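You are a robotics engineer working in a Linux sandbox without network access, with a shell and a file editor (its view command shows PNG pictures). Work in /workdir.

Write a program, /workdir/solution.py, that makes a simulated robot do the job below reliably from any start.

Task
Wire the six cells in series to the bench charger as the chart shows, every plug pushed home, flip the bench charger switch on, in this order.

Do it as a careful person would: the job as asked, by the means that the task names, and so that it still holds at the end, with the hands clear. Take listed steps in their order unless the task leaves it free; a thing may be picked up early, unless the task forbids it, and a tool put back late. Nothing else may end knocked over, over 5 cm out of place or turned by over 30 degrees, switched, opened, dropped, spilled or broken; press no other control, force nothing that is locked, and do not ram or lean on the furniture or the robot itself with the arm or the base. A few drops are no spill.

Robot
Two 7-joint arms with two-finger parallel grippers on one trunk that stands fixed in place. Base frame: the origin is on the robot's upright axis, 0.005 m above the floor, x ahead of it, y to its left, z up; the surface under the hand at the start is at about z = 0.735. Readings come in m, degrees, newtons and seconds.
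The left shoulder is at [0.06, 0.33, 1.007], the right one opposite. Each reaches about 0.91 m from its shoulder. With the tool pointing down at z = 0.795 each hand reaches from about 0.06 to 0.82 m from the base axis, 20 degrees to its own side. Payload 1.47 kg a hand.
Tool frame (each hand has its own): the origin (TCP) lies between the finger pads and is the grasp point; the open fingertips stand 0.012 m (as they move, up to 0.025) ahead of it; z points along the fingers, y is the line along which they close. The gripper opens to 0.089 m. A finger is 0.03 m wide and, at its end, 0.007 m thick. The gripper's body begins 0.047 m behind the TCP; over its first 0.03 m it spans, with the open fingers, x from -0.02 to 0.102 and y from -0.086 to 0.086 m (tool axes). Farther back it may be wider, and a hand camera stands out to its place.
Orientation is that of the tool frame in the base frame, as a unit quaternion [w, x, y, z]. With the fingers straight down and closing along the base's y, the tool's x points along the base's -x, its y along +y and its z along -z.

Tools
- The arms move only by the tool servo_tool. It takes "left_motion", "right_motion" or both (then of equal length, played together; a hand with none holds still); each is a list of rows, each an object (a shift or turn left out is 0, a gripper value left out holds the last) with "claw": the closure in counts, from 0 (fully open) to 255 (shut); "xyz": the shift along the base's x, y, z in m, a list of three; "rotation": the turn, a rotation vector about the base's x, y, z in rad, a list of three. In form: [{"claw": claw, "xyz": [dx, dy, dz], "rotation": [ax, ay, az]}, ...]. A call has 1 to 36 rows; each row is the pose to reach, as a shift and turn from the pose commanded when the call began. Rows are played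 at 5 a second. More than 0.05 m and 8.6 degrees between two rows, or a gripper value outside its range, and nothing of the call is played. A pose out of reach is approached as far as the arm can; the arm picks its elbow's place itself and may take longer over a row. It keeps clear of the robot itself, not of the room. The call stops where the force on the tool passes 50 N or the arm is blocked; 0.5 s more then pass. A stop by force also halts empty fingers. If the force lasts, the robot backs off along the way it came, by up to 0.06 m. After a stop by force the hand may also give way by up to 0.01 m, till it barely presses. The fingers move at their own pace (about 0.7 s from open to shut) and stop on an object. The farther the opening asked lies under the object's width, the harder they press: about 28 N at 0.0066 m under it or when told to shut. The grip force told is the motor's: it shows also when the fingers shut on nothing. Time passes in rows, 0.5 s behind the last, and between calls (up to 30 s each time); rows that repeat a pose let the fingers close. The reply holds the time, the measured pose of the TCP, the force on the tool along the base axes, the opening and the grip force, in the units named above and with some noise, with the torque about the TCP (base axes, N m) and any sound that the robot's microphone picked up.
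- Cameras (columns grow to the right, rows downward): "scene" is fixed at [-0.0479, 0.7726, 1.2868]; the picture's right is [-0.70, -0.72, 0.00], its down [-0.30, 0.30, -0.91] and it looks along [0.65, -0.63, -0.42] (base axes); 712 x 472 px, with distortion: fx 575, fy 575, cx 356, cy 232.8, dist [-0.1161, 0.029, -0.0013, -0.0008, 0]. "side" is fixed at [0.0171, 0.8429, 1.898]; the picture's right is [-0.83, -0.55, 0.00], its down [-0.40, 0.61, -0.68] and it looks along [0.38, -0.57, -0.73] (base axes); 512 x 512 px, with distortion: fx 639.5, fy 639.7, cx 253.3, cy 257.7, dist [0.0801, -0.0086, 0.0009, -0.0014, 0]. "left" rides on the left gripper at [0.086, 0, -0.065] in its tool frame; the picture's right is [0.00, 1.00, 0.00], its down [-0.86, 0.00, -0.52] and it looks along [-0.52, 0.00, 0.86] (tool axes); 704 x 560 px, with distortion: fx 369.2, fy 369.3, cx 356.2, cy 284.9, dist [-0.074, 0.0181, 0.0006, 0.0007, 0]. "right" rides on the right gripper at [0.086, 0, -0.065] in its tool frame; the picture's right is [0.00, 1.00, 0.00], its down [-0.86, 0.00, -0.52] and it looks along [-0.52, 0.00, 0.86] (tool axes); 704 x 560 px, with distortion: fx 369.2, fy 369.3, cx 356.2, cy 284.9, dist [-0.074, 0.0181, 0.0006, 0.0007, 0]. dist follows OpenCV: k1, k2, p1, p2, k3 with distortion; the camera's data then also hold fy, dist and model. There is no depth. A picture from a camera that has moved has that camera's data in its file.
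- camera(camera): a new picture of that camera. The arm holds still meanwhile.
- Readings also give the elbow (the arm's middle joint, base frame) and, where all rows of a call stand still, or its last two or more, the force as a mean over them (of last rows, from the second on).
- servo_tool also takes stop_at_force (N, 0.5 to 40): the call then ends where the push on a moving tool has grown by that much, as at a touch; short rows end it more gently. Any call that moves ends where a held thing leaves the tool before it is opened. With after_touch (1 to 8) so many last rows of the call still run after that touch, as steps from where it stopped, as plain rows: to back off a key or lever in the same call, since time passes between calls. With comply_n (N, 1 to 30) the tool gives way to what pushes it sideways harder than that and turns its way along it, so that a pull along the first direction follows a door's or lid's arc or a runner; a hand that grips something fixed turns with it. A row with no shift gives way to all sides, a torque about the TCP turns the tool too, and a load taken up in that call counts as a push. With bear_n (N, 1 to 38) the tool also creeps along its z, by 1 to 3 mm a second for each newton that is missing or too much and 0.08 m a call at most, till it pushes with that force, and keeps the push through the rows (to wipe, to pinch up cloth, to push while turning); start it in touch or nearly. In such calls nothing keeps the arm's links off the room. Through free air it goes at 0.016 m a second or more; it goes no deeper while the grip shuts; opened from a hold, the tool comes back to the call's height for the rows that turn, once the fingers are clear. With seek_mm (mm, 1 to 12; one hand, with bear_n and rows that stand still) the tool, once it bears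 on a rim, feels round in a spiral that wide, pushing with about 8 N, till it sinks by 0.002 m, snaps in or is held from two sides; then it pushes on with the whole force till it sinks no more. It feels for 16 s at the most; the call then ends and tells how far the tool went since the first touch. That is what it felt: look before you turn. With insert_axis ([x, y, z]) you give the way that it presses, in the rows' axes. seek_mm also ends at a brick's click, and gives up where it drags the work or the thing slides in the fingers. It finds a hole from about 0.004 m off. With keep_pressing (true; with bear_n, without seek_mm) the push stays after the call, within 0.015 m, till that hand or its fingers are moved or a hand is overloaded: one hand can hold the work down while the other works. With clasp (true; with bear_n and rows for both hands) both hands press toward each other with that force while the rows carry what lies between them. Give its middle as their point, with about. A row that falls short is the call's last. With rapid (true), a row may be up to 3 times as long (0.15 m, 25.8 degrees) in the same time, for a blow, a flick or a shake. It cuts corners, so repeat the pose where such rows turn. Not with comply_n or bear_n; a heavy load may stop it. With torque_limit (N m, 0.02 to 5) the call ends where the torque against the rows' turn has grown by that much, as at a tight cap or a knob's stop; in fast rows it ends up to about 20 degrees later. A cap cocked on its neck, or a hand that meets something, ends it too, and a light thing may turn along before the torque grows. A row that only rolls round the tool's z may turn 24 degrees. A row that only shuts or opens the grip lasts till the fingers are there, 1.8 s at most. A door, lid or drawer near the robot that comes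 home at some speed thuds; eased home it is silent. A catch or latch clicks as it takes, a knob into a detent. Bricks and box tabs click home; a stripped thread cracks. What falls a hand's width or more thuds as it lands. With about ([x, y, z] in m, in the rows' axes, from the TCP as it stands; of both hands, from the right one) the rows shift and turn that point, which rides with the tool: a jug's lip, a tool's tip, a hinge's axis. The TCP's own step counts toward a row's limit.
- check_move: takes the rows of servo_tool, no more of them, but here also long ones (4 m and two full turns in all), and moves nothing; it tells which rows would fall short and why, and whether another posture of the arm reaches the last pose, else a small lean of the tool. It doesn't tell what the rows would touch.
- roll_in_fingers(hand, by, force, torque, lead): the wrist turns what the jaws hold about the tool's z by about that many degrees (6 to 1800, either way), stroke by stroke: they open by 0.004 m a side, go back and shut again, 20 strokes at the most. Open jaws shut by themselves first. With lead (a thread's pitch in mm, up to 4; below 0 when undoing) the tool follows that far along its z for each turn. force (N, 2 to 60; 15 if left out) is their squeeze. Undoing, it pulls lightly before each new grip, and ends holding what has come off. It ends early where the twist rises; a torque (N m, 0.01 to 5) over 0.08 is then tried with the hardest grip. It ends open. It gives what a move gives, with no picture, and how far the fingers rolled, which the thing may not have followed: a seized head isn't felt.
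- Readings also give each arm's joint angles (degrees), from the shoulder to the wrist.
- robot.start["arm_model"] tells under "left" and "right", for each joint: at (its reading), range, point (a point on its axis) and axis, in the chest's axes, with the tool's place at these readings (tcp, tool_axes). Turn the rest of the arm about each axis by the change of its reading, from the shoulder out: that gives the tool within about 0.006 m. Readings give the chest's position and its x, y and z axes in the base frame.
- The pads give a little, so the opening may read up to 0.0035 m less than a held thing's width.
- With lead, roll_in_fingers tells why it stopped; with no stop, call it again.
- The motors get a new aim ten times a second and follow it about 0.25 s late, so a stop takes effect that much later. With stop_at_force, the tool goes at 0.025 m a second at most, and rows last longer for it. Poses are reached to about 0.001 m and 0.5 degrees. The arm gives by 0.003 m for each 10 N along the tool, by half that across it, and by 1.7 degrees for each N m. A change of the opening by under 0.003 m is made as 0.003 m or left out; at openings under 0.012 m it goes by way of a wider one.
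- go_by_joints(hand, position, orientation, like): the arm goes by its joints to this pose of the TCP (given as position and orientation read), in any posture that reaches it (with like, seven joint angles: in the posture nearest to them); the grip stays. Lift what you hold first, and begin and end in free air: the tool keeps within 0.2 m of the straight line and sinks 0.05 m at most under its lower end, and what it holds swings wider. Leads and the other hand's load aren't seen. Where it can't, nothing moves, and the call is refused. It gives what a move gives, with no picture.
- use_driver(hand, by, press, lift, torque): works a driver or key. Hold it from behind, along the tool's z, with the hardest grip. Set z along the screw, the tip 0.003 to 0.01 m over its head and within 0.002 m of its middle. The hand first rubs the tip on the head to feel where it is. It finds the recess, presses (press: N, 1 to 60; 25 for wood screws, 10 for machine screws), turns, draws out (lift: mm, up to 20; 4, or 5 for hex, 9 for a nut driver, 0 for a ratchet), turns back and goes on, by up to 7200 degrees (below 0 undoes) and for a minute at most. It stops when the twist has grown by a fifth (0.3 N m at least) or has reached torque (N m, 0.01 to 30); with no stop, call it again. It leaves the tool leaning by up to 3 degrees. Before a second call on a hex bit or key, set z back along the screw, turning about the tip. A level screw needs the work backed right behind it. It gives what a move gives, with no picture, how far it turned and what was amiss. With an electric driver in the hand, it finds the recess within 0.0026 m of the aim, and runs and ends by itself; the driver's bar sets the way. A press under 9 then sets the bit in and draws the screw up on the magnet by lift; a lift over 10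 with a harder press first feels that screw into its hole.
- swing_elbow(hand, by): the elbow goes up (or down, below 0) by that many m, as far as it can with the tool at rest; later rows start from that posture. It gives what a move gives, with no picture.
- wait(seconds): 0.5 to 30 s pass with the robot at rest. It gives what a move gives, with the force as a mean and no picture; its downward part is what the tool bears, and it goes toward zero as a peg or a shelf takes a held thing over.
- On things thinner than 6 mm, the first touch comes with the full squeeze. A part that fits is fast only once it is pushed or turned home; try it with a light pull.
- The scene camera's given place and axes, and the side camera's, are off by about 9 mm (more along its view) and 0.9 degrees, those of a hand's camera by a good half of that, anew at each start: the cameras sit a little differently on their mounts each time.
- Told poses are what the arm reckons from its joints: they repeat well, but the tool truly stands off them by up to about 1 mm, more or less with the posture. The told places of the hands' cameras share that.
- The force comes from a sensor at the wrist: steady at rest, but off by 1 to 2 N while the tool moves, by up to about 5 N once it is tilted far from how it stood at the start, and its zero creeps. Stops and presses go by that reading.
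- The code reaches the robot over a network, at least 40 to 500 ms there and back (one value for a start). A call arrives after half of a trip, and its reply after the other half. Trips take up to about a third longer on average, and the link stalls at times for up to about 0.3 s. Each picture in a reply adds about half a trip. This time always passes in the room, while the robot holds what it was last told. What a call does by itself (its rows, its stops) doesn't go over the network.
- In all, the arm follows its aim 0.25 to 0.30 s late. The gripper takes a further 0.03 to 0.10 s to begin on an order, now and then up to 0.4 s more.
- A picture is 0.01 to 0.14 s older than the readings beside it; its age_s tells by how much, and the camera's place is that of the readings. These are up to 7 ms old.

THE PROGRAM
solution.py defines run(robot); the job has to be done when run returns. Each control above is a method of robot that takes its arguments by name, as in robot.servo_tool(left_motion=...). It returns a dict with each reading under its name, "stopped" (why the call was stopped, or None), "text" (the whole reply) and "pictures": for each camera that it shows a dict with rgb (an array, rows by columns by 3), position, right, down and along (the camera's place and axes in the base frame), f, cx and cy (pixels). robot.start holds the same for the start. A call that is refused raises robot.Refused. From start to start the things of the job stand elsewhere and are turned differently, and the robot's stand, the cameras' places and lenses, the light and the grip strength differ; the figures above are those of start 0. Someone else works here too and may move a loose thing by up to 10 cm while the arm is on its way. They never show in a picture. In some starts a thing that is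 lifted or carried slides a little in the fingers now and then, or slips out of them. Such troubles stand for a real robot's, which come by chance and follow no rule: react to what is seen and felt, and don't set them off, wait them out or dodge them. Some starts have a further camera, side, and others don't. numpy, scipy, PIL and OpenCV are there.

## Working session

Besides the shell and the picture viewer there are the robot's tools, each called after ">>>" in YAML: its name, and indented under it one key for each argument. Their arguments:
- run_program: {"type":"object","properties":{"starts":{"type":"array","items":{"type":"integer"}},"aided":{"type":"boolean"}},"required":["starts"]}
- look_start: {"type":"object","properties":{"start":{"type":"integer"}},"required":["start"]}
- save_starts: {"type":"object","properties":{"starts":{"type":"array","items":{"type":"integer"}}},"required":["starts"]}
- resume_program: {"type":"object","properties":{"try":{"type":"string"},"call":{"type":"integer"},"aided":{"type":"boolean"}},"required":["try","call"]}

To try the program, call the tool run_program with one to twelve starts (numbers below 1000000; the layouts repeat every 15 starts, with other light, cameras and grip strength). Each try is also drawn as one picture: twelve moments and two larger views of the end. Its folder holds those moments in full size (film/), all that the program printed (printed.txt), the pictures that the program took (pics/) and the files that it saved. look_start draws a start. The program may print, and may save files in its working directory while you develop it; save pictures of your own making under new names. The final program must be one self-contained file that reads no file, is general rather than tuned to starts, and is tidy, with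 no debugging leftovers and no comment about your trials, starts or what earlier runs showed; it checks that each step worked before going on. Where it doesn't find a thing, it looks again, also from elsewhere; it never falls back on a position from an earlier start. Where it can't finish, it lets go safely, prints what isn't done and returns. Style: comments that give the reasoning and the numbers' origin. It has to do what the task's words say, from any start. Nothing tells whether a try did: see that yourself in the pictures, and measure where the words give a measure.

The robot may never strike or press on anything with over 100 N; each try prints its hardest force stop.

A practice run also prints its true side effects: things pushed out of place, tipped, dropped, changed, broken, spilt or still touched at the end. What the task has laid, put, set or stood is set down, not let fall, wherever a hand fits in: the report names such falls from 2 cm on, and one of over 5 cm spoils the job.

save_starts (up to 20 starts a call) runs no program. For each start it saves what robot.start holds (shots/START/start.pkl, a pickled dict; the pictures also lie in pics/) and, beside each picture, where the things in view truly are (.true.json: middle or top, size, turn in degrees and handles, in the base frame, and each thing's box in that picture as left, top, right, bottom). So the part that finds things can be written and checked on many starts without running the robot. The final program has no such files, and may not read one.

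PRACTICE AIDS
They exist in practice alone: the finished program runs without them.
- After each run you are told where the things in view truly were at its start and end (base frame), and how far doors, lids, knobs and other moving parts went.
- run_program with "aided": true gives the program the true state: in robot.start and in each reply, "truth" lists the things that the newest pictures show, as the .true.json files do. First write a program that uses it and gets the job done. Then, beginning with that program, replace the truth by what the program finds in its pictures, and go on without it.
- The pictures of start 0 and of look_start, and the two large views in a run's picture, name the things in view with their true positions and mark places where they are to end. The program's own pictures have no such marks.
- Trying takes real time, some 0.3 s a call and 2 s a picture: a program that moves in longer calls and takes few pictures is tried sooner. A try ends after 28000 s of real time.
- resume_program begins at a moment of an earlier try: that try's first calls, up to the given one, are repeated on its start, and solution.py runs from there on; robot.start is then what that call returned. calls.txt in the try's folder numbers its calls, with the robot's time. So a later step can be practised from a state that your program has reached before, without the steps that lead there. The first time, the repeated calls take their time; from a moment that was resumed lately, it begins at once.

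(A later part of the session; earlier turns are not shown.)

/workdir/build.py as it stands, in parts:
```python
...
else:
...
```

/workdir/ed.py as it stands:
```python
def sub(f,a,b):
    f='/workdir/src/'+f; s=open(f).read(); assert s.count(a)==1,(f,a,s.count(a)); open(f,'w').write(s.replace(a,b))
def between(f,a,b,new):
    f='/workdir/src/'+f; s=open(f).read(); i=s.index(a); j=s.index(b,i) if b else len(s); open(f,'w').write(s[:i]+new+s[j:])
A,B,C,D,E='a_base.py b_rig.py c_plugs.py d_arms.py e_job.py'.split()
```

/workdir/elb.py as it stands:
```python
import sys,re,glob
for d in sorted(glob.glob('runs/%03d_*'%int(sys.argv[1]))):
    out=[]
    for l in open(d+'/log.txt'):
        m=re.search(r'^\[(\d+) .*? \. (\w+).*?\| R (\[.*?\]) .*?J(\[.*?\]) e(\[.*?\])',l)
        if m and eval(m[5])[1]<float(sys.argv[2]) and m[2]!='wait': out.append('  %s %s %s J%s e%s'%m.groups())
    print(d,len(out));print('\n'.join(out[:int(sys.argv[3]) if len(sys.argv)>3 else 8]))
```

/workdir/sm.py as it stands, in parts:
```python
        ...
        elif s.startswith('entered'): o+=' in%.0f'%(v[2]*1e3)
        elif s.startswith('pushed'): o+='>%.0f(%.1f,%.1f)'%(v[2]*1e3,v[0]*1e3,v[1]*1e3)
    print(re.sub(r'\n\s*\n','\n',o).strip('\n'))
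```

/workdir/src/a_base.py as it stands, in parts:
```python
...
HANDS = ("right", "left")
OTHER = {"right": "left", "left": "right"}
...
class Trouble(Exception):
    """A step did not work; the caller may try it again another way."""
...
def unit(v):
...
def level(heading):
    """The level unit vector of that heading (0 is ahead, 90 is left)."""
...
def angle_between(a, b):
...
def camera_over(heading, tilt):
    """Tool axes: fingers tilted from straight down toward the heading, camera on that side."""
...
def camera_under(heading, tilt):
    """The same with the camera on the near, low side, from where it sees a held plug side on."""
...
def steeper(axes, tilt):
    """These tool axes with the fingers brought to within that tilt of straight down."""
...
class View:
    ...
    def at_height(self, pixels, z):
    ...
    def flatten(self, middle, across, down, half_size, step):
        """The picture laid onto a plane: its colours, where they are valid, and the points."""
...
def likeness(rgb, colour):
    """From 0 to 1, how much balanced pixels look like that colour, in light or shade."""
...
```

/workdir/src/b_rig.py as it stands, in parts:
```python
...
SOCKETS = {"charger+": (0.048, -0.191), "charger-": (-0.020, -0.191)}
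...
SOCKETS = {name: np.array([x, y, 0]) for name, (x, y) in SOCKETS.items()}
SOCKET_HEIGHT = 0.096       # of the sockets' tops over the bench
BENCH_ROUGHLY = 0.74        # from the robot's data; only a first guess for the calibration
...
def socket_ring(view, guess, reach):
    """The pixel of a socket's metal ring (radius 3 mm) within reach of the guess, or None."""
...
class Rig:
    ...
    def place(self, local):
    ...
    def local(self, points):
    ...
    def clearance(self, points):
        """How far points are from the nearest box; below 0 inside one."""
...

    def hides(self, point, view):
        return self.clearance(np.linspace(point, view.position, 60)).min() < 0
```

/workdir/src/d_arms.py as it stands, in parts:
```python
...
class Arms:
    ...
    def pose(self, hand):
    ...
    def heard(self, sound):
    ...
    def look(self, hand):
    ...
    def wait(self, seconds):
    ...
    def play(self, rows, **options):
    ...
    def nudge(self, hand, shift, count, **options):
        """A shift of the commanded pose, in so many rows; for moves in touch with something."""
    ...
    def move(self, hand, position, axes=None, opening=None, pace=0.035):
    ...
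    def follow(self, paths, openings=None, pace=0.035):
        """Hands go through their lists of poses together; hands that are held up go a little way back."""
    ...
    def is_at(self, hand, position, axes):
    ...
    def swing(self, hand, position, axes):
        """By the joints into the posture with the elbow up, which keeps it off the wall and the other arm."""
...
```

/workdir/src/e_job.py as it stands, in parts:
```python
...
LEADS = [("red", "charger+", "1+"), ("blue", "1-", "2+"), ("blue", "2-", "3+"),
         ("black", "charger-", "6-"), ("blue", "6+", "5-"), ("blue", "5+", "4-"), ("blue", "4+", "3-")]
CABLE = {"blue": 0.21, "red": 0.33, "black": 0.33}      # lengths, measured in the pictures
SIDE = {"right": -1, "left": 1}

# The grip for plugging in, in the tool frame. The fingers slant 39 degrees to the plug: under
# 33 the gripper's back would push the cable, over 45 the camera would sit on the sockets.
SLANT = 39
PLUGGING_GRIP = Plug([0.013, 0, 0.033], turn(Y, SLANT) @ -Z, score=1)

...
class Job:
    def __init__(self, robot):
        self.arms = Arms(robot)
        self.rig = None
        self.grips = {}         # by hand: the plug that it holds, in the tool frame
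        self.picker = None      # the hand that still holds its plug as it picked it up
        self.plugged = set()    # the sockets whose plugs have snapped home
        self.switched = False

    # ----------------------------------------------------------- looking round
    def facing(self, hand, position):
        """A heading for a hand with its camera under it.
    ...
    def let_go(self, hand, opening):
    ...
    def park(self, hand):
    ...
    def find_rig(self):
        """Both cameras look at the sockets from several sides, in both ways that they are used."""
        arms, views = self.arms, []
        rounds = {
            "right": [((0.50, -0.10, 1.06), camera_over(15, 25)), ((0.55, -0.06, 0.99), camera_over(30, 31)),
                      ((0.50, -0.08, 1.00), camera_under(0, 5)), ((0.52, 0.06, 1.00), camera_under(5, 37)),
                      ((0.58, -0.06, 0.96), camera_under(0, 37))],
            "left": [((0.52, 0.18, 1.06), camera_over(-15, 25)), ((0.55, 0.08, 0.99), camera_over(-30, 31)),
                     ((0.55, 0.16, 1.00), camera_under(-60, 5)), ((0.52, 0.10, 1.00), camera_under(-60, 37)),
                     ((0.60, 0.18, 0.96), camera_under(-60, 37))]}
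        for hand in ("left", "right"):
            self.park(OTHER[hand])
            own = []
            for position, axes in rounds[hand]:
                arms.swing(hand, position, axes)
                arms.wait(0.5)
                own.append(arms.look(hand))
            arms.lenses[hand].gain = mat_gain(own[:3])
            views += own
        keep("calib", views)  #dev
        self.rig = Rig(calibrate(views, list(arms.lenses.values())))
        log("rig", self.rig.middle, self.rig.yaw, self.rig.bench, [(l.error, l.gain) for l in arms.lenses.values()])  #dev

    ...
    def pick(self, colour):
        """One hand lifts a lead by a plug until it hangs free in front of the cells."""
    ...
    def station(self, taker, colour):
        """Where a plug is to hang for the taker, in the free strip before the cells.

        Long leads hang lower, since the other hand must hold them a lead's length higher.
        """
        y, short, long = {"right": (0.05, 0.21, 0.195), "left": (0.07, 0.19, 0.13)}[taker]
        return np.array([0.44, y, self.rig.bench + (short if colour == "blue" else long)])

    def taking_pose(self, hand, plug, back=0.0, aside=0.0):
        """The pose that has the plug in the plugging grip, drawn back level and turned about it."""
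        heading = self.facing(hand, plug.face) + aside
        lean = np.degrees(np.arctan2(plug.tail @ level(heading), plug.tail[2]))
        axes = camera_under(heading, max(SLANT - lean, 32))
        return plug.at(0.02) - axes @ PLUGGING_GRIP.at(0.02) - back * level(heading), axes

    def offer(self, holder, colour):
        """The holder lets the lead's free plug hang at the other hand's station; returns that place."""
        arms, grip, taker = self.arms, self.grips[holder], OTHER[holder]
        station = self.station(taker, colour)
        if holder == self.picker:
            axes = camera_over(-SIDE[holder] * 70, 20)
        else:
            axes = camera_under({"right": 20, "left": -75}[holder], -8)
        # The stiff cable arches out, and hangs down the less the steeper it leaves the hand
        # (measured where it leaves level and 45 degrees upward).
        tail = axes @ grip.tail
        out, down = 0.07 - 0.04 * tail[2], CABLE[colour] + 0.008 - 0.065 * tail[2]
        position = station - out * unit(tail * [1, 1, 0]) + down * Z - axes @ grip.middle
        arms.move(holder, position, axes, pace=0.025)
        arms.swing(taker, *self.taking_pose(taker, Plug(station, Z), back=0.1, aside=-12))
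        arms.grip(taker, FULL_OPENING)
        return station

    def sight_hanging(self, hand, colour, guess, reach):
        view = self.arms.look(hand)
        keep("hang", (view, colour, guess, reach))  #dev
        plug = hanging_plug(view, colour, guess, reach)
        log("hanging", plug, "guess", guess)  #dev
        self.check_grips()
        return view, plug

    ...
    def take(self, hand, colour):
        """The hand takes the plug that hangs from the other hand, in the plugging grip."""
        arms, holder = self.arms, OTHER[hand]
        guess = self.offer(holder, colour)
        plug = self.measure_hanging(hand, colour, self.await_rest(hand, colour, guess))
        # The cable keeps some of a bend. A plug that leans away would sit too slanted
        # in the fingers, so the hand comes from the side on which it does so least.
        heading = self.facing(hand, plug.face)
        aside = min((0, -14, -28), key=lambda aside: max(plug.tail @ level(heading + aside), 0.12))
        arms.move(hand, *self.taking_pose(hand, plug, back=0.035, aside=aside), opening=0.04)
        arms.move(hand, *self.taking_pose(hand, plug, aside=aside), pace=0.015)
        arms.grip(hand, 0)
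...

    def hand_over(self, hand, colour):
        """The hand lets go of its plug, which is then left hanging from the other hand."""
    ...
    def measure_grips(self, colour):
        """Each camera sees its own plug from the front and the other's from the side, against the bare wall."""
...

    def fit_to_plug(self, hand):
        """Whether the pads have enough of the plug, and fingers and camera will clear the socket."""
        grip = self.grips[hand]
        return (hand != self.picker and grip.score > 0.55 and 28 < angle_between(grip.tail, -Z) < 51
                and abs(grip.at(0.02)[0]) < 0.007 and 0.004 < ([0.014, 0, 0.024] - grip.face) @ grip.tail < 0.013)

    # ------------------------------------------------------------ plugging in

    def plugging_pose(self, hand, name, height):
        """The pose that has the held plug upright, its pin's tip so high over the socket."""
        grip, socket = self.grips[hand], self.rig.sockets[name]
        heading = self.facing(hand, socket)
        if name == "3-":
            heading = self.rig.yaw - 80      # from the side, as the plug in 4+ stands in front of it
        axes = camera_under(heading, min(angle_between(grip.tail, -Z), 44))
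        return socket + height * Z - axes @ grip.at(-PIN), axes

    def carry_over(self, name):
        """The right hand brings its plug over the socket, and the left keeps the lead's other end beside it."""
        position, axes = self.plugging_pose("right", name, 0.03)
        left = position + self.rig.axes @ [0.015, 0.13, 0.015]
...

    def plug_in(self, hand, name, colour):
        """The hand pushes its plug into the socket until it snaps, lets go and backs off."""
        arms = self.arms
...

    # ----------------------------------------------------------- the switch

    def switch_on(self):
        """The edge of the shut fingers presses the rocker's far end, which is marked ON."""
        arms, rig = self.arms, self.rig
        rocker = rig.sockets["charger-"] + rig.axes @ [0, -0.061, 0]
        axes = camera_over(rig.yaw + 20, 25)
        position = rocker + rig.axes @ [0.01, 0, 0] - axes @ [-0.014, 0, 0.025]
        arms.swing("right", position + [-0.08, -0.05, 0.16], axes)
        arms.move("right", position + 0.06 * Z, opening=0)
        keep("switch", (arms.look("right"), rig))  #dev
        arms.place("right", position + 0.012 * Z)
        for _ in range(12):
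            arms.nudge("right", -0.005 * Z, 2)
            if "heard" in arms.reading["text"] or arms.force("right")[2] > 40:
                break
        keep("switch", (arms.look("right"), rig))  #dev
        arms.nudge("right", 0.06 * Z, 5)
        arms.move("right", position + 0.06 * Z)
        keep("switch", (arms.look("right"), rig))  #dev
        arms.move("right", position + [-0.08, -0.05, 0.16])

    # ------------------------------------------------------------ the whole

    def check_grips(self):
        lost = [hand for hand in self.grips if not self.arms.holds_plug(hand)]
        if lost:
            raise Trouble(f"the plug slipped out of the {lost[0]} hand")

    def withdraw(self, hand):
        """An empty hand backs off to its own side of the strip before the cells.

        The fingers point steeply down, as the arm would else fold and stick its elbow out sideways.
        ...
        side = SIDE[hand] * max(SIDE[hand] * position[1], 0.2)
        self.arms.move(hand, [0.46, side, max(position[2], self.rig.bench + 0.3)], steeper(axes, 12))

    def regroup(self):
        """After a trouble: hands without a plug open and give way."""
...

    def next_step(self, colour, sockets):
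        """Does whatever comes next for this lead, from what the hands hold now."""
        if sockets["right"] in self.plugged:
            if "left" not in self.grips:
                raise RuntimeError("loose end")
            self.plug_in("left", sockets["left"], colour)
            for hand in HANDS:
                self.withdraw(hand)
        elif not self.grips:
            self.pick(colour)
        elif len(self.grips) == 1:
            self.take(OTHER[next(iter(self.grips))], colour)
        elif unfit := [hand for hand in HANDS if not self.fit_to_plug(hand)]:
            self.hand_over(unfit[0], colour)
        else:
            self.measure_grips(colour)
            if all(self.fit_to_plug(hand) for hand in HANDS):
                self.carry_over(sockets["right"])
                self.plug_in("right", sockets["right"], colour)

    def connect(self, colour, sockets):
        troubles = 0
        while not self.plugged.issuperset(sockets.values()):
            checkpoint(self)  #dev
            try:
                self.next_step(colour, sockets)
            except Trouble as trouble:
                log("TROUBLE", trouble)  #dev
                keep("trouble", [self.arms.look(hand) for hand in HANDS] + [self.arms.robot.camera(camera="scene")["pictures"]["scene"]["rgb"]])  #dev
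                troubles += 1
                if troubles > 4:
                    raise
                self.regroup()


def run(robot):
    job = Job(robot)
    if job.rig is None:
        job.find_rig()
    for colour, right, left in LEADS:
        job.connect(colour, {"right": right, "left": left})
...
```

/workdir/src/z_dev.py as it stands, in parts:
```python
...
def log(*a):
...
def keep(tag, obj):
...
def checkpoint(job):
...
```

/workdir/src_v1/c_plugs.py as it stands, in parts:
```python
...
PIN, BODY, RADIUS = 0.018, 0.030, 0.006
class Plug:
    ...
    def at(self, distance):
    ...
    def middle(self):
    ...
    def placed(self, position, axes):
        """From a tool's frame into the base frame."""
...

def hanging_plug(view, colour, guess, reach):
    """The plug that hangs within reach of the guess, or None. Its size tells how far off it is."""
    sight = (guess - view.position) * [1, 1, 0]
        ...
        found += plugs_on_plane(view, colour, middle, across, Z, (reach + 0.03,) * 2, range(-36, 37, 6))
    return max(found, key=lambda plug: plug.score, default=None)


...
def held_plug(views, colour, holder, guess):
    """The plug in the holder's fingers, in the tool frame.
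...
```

View /workdir/v/a.png

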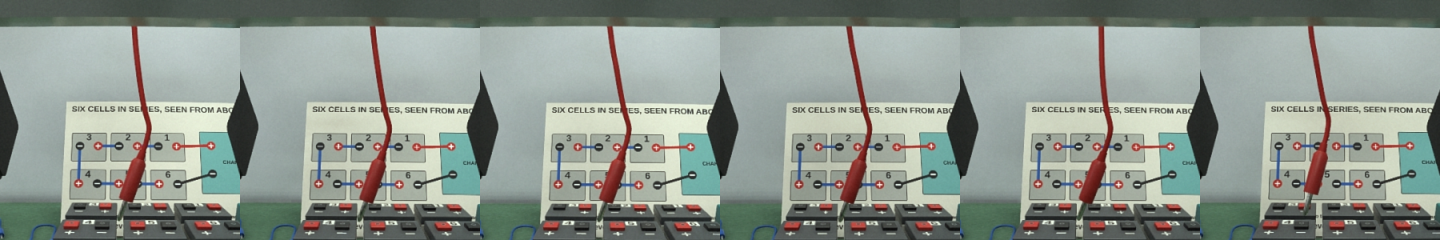

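```bash
cd /workdir && python - <<'EOF'
from ed import *
sub(C,'''def hanging_plug(view, colour, guess, reach):
    """The plug that hangs within reach of the guess, or None. Its size tells how far off it is."""''','''def hanging_plugs(view, colour, guess, reach):
    """What looks like a plug hanging within reach of the guess, best first. Its size tells how far off it is."""''')
sub(C,'''    return max(found, key=lambda plug: plug.score, default=None)''','''    near = [plug for plug in found if np.linalg.norm(plug.middle - guess) < reach + 0.015]
    return sorted(near, key=lambda plug: -plug.score)''')
sub(E,'''        plug = hanging_plug(view, colour, guess, reach)
''','''        # Plugs that already stand in their sockets must not be taken for it.
        standing = [self.rig.sockets[name] + Z * BODY / 2 - view.position for name in self.plugged]
        plug = next((plug for plug in hanging_plugs(view, colour, guess, reach)
                     if all(angle_between(plug.middle - view.position, sight) > 1.5 for sight in standing)), None)
''')
sub(E,'(0.05, 0.21, 0.195)','(0.05, 0.245, 0.195)')
sub(E,'''        Long leads hang lower,''','''        Blue plugs hang higher than the blue loops that the right camera sees behind them.
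        Long leads hang lower,''')
sub(E,'''        if holder == self.picker:
            axes = camera_over(-SIDE[holder] * 70, 20)
        else:
            axes = camera_under({"right": 20, "left": -75}[holder], -8)
''','''        # The cable keeps some of a bend, so the plug hangs leaning. The first headings mostly
        # turn that lean to the side, where it does no harm; after a setback others are tried.
        if holder == self.picker:
            axes = camera_over(-SIDE[holder] * (70, 45, 90)[self.setbacks % 3], 20)
        else:
            axes = camera_under({"right": (20, -15, 5), "left": (-120, -70, -150)}[holder][self.setbacks % 3], -8)
''')
sub(E,'''        axes = camera_under(heading, max(SLANT - lean, 32))''','''        axes = camera_under(heading, max(SLANT - lean, 32 + 5 * (self.setbacks // 2 % 2)))''')
sub(E,'''        # The cable keeps some of a bend. A plug that leans away would sit too slanted
        # in the fingers, so the hand comes from the side on which it does so least.
''','''        # A plug that leans away by over 12 degrees would sit too slanted in the fingers,
        # so the hand then comes from the side on which it does so least.
''')
sub(E,'max(plug.tail @ level(heading + aside), 0.12))','max(plug.tail @ level(heading + aside), 0.21))')
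sub(E,'''        self.switched = False
''','''        self.setbacks = 0       # with the lead in hand
        self.switched = False
''')
between(E,'    def fit_to_plug(','    def carry_over(','''    def fit_to_plug(self, hand):
        """Whether the pads have enough of the plug, and fingers and camera will clear the socket."""
        grip = self.grips[hand]
        slant = angle_between(grip.tail, -Z)
        # The socket straightens a plug that is a few degrees off, which will do after setbacks.
        return (hand != self.picker and grip.score > 0.55 and 28 < slant < MOST_TILT + 3 + min(self.setbacks, 4)
                and abs(grip.at(0.02)[0]) < 0.007 and 0.003 < ([0.014, 0, 0.024] - grip.face) @ grip.tail < 0.014)

    # ------------------------------------------------------------ plugging in

    def plugging_pose(self, hand, name, height):
        """The pose that has the held plug upright, its pin's tip so high over the socket."""
        grip, socket = self.grips[hand], self.rig.sockets[name]
        heading = self.facing(hand, socket)
        if name == "3-":
            heading = self.rig.yaw - 80      # from the side, as the plug in 4+ stands in front of it
        axes = camera_under(heading, min(angle_between(grip.tail, -Z), MOST_TILT))
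        return socket + height * Z - axes @ grip.at(-PIN), axes

''')
sub(E,'''SLANT = 39
''','''SLANT, MOST_TILT = 39, 44
''')
sub(E,'over 45 the camera','over 44 the camera')
between(E,'    def plug_in(','    # ----------------------------------------------------------- the switch','''    def recheck_grip(self, hand, colour):
        """Both cameras look whether the plug has slid in the fingers; returns the hand's own view."""
        self.check_grips()
        views = [self.arms.look(hand), self.arms.look(OTHER[hand])]
        again = held_plug(views, colour, (views[0].tcp, views[0].tool_axes), self.grips[hand])
        keep("socket", (*views, colour, self.rig, self.grips[hand]))  #dev
        log("again", hand, again, "tip moved", again.at(-PIN) - self.grips[hand].at(-PIN))  #dev
        # Against the cluttered cells this measure scatters by up to 1.8 mm, so less is no slide.
        if again.score > 0.7 and np.linalg.norm(again.at(-PIN) - self.grips[hand].at(-PIN)) > 0.0018:
            self.grips[hand] = again
        return views[0]

    def aim(self, hand, name, colour):
        """Plug and socket are measured anew from just above, since the cells stand loose."""
        if not self.arms.is_at(hand, *self.plugging_pose(hand, name, 0.03)):
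            self.arms.move(hand, *self.plugging_pose(hand, name, 0.03))
        view = self.recheck_grip(hand, colour)
        ring = socket_ring(view, self.rig.sockets[name], 0.008)
        if ring is not None:
            log("socket moved", name, view.at_height(ring, self.rig.sockets[name][2])[0] - self.rig.sockets[name])  #dev
            self.rig.sockets[name] = view.at_height(ring, self.rig.sockets[name][2])[0]
        if len(self.grips) == 2 and not self.fit_to_plug(hand):
            raise Trouble(f"the plug for {name} has slid too far in the fingers")
        self.arms.place(hand, *self.plugging_pose(hand, name, 0.003))

    def push(self, hand):
        """Feels the pin into the bore and pushes harder step by step; tells whether it snapped home."""
        for force in (16, 26, 37):
            self.arms.play({hand: [{"xyz": [0, 0, 0]}] * 2}, bear_n=force, seek_mm=4, insert_axis=[0, 0, -1])
            log("push", force, self.arms.position(hand), self.arms.heard("snap"))  #dev
            if self.arms.heard("snap"):
                return True
            self.check_grips()
            # A pin that stands beside the bore would only be twisted out of the fingers.
            if self.pin_depth(hand) < 0.003:
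                break
        return False

    def pin_depth(self, hand):
        return self.rig.middle[2] - self.grips[hand].placed(*self.arms.pose(hand)).at(-PIN)[2]

    def push_again(self, hand, name, colour):
        """For a plug that did not snap: if it is well in, a fresh grip frees it from any cant."""
        self.recheck_grip(hand, colour)
        depth = min(self.pin_depth(hand), PIN)
        log("NOTE no snap; depth", depth)  #dev
        if depth < (0.005 if self.setbacks else 0.009):
            return False
        self.arms.grip(hand, 0.016)
        self.grips[hand] = PLUGGING_GRIP
        self.arms.place(hand, *self.plugging_pose(hand, name, -depth))
        self.arms.grip(hand, 0)
        if self.push(hand):
            return True
        # A snap may go unheard: a plug that is all the way in and bears a light pull is home too.
        self.recheck_grip(hand, colour)
        if self.pin_depth(hand) < PIN - 0.001:
            return False
        self.arms.nudge(hand, 0.006 * Z, 12, stop_at_force=3)
        return bool(self.arms.reading["stopped"])

    def plug_in(self, hand, name, colour):
        """The hand pushes its plug into the socket until it snaps, lets go and backs off."""
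        arms = self.arms
        self.aim(hand, name, colour)
        rim = self.plugging_pose(hand, name, 0)[0]  #dev
        arms.nudge(hand, -0.011 * Z, 6, stop_at_force=4)
        log("entered", rim - arms.position(hand), arms.force(hand))  #dev
        self.check_grips()
        if not (self.push(hand) or self.push_again(hand, name, colour)):
            arms.nudge(hand, (max(self.pin_depth(hand), 0) + 0.02) * Z, 8)
            raise Trouble(f"the plug did not snap into {name}")
        log("pushed", rim - arms.position(hand))  #dev
        self.plugged.add(name)
        self.let_go(hand, 0.021)
        position, axes = arms.pose(hand)
        clear = position - 0.045 * axes[:, 2]
        away = clear - 0.1 * unit(axes[:, 2] * [1, 1, 0]) + [0, SIDE[hand] * 0.04, 0.04]
        arms.follow({hand: [(clear, axes), (away, steeper(axes, 22))]})

''')
between(E,'    def connect(','def run(robot)','''    def connect(self, colour, sockets):
        self.setbacks = 0
        while not self.plugged.issuperset(sockets.values()):
            checkpoint(self)  #dev
            try:
                self.next_step(colour, sockets)
            except Trouble as trouble:
                log("TROUBLE", trouble)  #dev
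                keep("trouble", [self.arms.look(hand) for hand in HANDS] + [self.arms.robot.camera(camera="scene")["pictures"]["scene"]["rgb"]])  #dev
                self.setbacks += 1
                if self.setbacks > 5:
                    raise
                self.regroup()


''')
sub(E,'''            if all(self.fit_to_plug(hand) for hand in HANDS):
                self.carry_over(sockets["right"])
                self.plug_in("right", sockets["right"], colour)
''','''            if not all(self.fit_to_plug(hand) for hand in HANDS):
                raise Trouble(f"a {colour} plug sits badly in the fingers")
            self.carry_over(sockets["right"])
            self.plug_in("right", sockets["right"], colour)
''')
s=open('sm.py').read().replace("        elif s.startswith('pushed')","        elif s.startswith('push '): o+=' P'+s.split()[1]\n        elif s.startswith('pushed')");open('sm.py','w').write(s)
EOF
python build.py; python elb.py 12 -0.365 4; grep -h -o "heard[^>]*" runs/012_start2/log.txt | sort | uniq -c
```

```text
1297 lines
runs/012_start0 9
  99 servo [0.4596,-0.2002,1.0356] J[37,-20,-14,128,-13,62,-141] e[0.02,-0.37,1.3]
  163 servo [0.4597,-0.2003,1.0355] J[34,-21,-13,129,-10,60,-154] e[0.02,-0.37,1.3]
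  297 servo [0.4599,-0.2001,1.0357] J[50,-22,-26,128,-18,63,-139] e[0.04,-0.4,1.3]
  363 servo [0.4598,-0.2002,1.0353] J[46,-22,-23,129,-14,61,-155] e[0.03,-0.39,1.3]
runs/012_start13 1
  105 servo [0.4595,-0.2056,1.0313] J[36,-20,-13,128,-14,63,-131] e[0.03,-0.37,1.3]
runs/012_start2 8
  103 servo [0.4601,-0.2004,1.0489] J[38,-20,-14,126,-14,65,-138] e[0.03,-0.37,1.3]
  168 servo [0.4598,-0.2003,1.0495] J[35,-20,-12,126,-11,64,-148] e[0.02,-0.37,1.3]
  234 servo [0.4598,-0.1999,1.0492] J[30,-21,-9,127,-8,62,-158] e[0.02,-0.37,1.3]
  306 servo [0.4594,-0.2001,1.0496] J[50,-22,-25,126,-18,65,-138] e[0.04,-0.4,1.3]
runs/012_start7 1
  101 servo [0.4598,-0.1997,1.0469] J[42,-20,-18,125,-16,66,-131] e[0.03,-0.38,1.3]
      1 heard: click 
      4 heard: snap
     10 heard: snap 
```

```bash
cd /workdir && python - <<'EOF'
from ed import *
sub(E,'[0.46, side, max(','[0.5, side, max(')
sub(B,'''SOCKET_HEIGHT = 0.096 ''','''ROCKER, LAMP = (-0.020, -0.252, 0.002), (0.048, -0.252, -0.004)      # on the charger, beside its sockets
SOCKET_HEIGHT = 0.096 ''')
sub(B,'''    def hides(self, point, view):
        return self.clearance(np.linspace(point, view.position, 60)).min() < 0
''','''    def hides(self, point, view):
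        return self.clearance(np.linspace(point, view.position, 60)).min() < 0

    def rocker(self, view):
        """The middle of the charger's orange rocker, or None; a lead across it does not shift that."""
        rgb, valid, points = view.flatten(self.place(ROCKER), *self.axes.T[:2], (0.025, 0.02), 0.001)
        orange = self.local(points[ndimage.binary_opening(likeness(rgb, "orange") > 0.3) & valid])
        log("rocker", len(orange), len(orange) and (orange.min(0), orange.max(0)))  #dev
        if len(orange) < 100 or np.ptp(orange[:, 0]) < 0.018:
            return None
        return self.place((orange.min(0) + orange.max(0)) / 2)

    def lamp(self, view):
        """How much brighter the lamp is than the teal top around it."""
        red = view.flatten(self.place(LAMP), X, Y, (0.012, 0.012), 0.001)[0][..., 0]
        return cv2.blur(red, (3, 3)).max() - np.median(red)
''')
between(E,'    def switch_on(','    # ------------------------------------------------------------ the whole','''    def switch_on(self):
        """The edge of the shut fingers presses the rocker's far end, which is marked ON."""
        arms, rig = self.arms, self.rig
        axes = camera_over(rig.yaw + 20, 25)
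        lookout = rig.place(ROCKER) + [-0.07, (-0.04, 0.01, -0.07)[self.setbacks % 3], 0.19]
        arms.swing("right", lookout, axes)
        arms.grip("right", 0)
        before = arms.look("right")
        keep("switch", (before, rig))  #dev
        rocker = rig.rocker(before)
        if rocker is None:
            raise Trouble("the charger's switch was not found")
        position = rocker + rig.axes @ [0.009, 0, 0] - axes @ [-0.014, 0, 0.025]
        arms.move("right", position + 0.06 * Z)
        arms.place("right", position + 0.01 * Z)
        # The push grows by 5 N at a time, up to the 35 N that a switch may take.
        while not arms.heard("click") and arms.force("right")[2] < 38 and arms.position("right")[2] > position[2] - 0.012:
            arms.nudge("right", -0.006 * Z, 4, stop_at_force=5)
        clicked = arms.heard("click")
        log("switch", clicked, arms.force("right"), arms.position("right") - position)  #dev
        arms.nudge("right", 0.06 * Z, 5)
        arms.move("right", lookout)
        after = arms.look("right")
        keep("switch", (after, rig))  #dev
        log("lamp", rig.lamp(before), rig.lamp(after))  #dev
        self.switched = clicked or rig.lamp(after) > rig.lamp(before) + 30
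        if not self.switched:
            raise Trouble("the switch did not click, and the lamp stayed dark")

''')
between(E,'    def next_step(',None,'''    def next_step(self, colour, sockets):
        """Does whatever comes next for this lead, from what the hands hold now."""
        if sockets["right"] in self.plugged:
            if "left" not in self.grips:
                raise RuntimeError("loose end")
            self.plug_in("left", sockets["left"], colour)
            for hand in HANDS:
                self.withdraw(hand)
        elif not self.grips:
            self.pick(colour)
        elif len(self.grips) == 1:
            self.take(OTHER[next(iter(self.grips))], colour)
        elif unfit := [hand for hand in HANDS if not self.fit_to_plug(hand)]:
            self.hand_over(unfit[0], colour)
        else:
            self.measure_grips(colour)
            if not all(self.fit_to_plug(hand) for hand in HANDS):
                raise Trouble(f"a {colour} plug sits badly in the fingers")
            self.carry_over(sockets["right"])
            self.plug_in("right", sockets["right"], colour)

    def persist(self, done, step, *arguments):
        """Repeats the step until done, regrouping after each trouble; too many of them end the job."""
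        self.setbacks, shaken = 0, False
        while shaken or not done():
            try:
                if shaken:
                    shaken = False
                    self.regroup()
                else:
                    checkpoint(self)  #dev
                    step(*arguments)
            except (Trouble, self.arms.robot.Refused) as trouble:
                log("TROUBLE", trouble)  #dev
                keep("trouble", [self.arms.look(hand) for hand in HANDS] + [self.arms.robot.camera(camera="scene")["pictures"]["scene"]["rgb"]])  #dev
                print(f"setback: {trouble}")
                self.setbacks, shaken = self.setbacks + 1, self.rig is not None
                if self.setbacks > MOST_SETBACKS:
                    raise

    def do(self):
        self.persist(lambda: self.rig, self.find_rig)
        for colour, right, left in LEADS:
            self.persist(lambda: left in self.plugged, self.next_step, colour, {"right": right, "left": left})
        self.persist(lambda: self.switched, self.switch_on)

    def stand_clear(self):
        """A lead that is still in hand is laid down before the cells, and both hands are parked."""
        arms = self.arms
        if self.rig:
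            self.regroup()
        if self.grips and len(self.plugged) % 2 == 0:
            spots = {hand: np.array([0.44, 0.06 + SIDE[hand] * 0.075, self.rig.bench]) for hand in self.grips}
            axes = {hand: camera_over(-SIDE[hand] * 70, 30) if hand == self.picker
                    else camera_under(self.facing(hand, spots[hand]), 30) for hand in self.grips}
            arms.follow({hand: [(spot + 0.25 * Z, axes[hand]), (spot + 0.06 * Z, axes[hand])]
                         for hand, spot in spots.items()})
        for hand in list(self.grips):
            self.let_go(hand, 0.04)
            self.withdraw(hand)
        for hand in HANDS:
            self.park(hand)

    def undone(self):
        return ([f"the plug in {name}" for name in SOCKETS if name not in self.plugged]
                + ([] if self.switched else ["the charger's switch"]))


def run(robot):
    job = Job(robot)
    for part in (job.do, job.stand_clear):
        try:
            part()
        except (Trouble, robot.Refused) as trouble:
            print(f"giving up: {trouble}")
    print("not done: " + ", ".join(job.undone()) if job.undone() else "all plugs are home and the charger is on")
''')
sub(E,'''SIDE = {"right": -1, "left": 1}
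''','''SIDE = {"right": -1, "left": 1}
MOST_SETBACKS = 5       # with one lead, before the job is given up
''')
sub(E,'''        if self.rig:
            self.regroup()
        if self.grips and''','''        if self.rig and not self.switched:
            self.regroup()
        if self.grips and''')
sub(E,'''        while not arms.heard("click") and arms.force("right")[2] < 38 and arms.position("right")[2] > position[2] - 0.012:
            arms.nudge("right", -0.006 * Z, 4, stop_at_force=5)
        clicked = arms.heard("click")
''','''        for _ in range(12):
            arms.nudge("right", -0.006 * Z, 4, stop_at_force=5)
            clicked = arms.heard("click")
            if clicked or arms.force("right")[2] > 38 or arms.position("right")[2] < position[2] - 0.012:
                break
''')
sub(E,'''                arms.swing(hand, position, axes)
                arms.wait(0.5)''','''                arms.swing(hand, position + shift, axes)
                arms.wait(0.5)''')
sub(E,'''        for hand in ("left", "right"):
            self.park(OTHER[hand])''','''        # After a setback they look from elsewhere.
        shift = np.array([(0, 0, 0), (0, 0.07, 0.02), (0, -0.07, 0.02), (0.04, 0, 0)][self.setbacks % 4])
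        for hand in ("left", "right"):
            self.park(OTHER[hand])''')
sub(E,'''                print(f"setback: {trouble}")
''','')
EOF
python lg.py 12 2 526 535 c | cut -c1-200;  python lg.py 12 13 219 221 c | tail -2| cut -c1-200; python build.py
```

```text
[526 938]   . go_by  3s | R [0.532,-0.2368,1.0337] F[0.5,-1.4,0.1] op 0.0204/0
[527 940]   . servo  2s | R [0.6118,-0.1869,0.9344] F[0.6,-1.7,0.3] op 0.0000/23
[528 940]   . camer {'camera': 'right'} 1s[[0.7,0.126,0.856],[0.694,0.078,0.856],[0.685,-0.011,0.856],[0.69,0.036,0.856],[0.594,-0.001,0.856],[0.6,0.046,0.856],[0.61,0.136,0.856],[0.605,0.088,0.856],[
[529 943]   . servo  2s | R [0.6113,-0.1869,0.886] F[0.3,-1.4,0.0] op 0.0000/23
[530 944]   . servo  1s | R [0.6113,-0.1868,0.8804] F[0.3,-1.4,0.3] op 0.0000/22
[531 945]   . servo  1s | R [0.6119,-0.1866,0.8768] F[0.2,-1.6,2.0] op 0.0000/23
[532 946]   . servo  1s | R [0.6125,-0.187,0.8732] F[1.6,-2.2,3.4] op 0.0000/23 >> heard: click
[533 946]   . camer {'camera': 'right'} 1s[[0.7,0.126,0.856],[0.694,0.078,0.856],[0.685,-0.011,0.856],[0.69,0.036,0.856],[0.594,-0.001,0.856],[0.6,0.046,0.856],[0.61,0.136,0.856],[0.605,0.088,0.856],[
[534 948]   . servo  2s | R [0.6116,-0.1868,0.9311] F[0.4,-1.8,0.0] op 0.0000/22
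[535 950]   . servo  1s | R [0.6114,-0.1866,0.9334] F[0.7,-1.5,-0.1] op 0.0000/22
[221 381]   . servo {'stop_at_force': 4} 4s | R [0.6955,-0.0039,0.8785] F[0.3,1.2,1.0] op 0.0116/28 STOP row 5 (right hand): touch
[221 381] entered [-0.0004 -0.0004  0.0001] [0.3 1.2 1. ]
1356 lines
```

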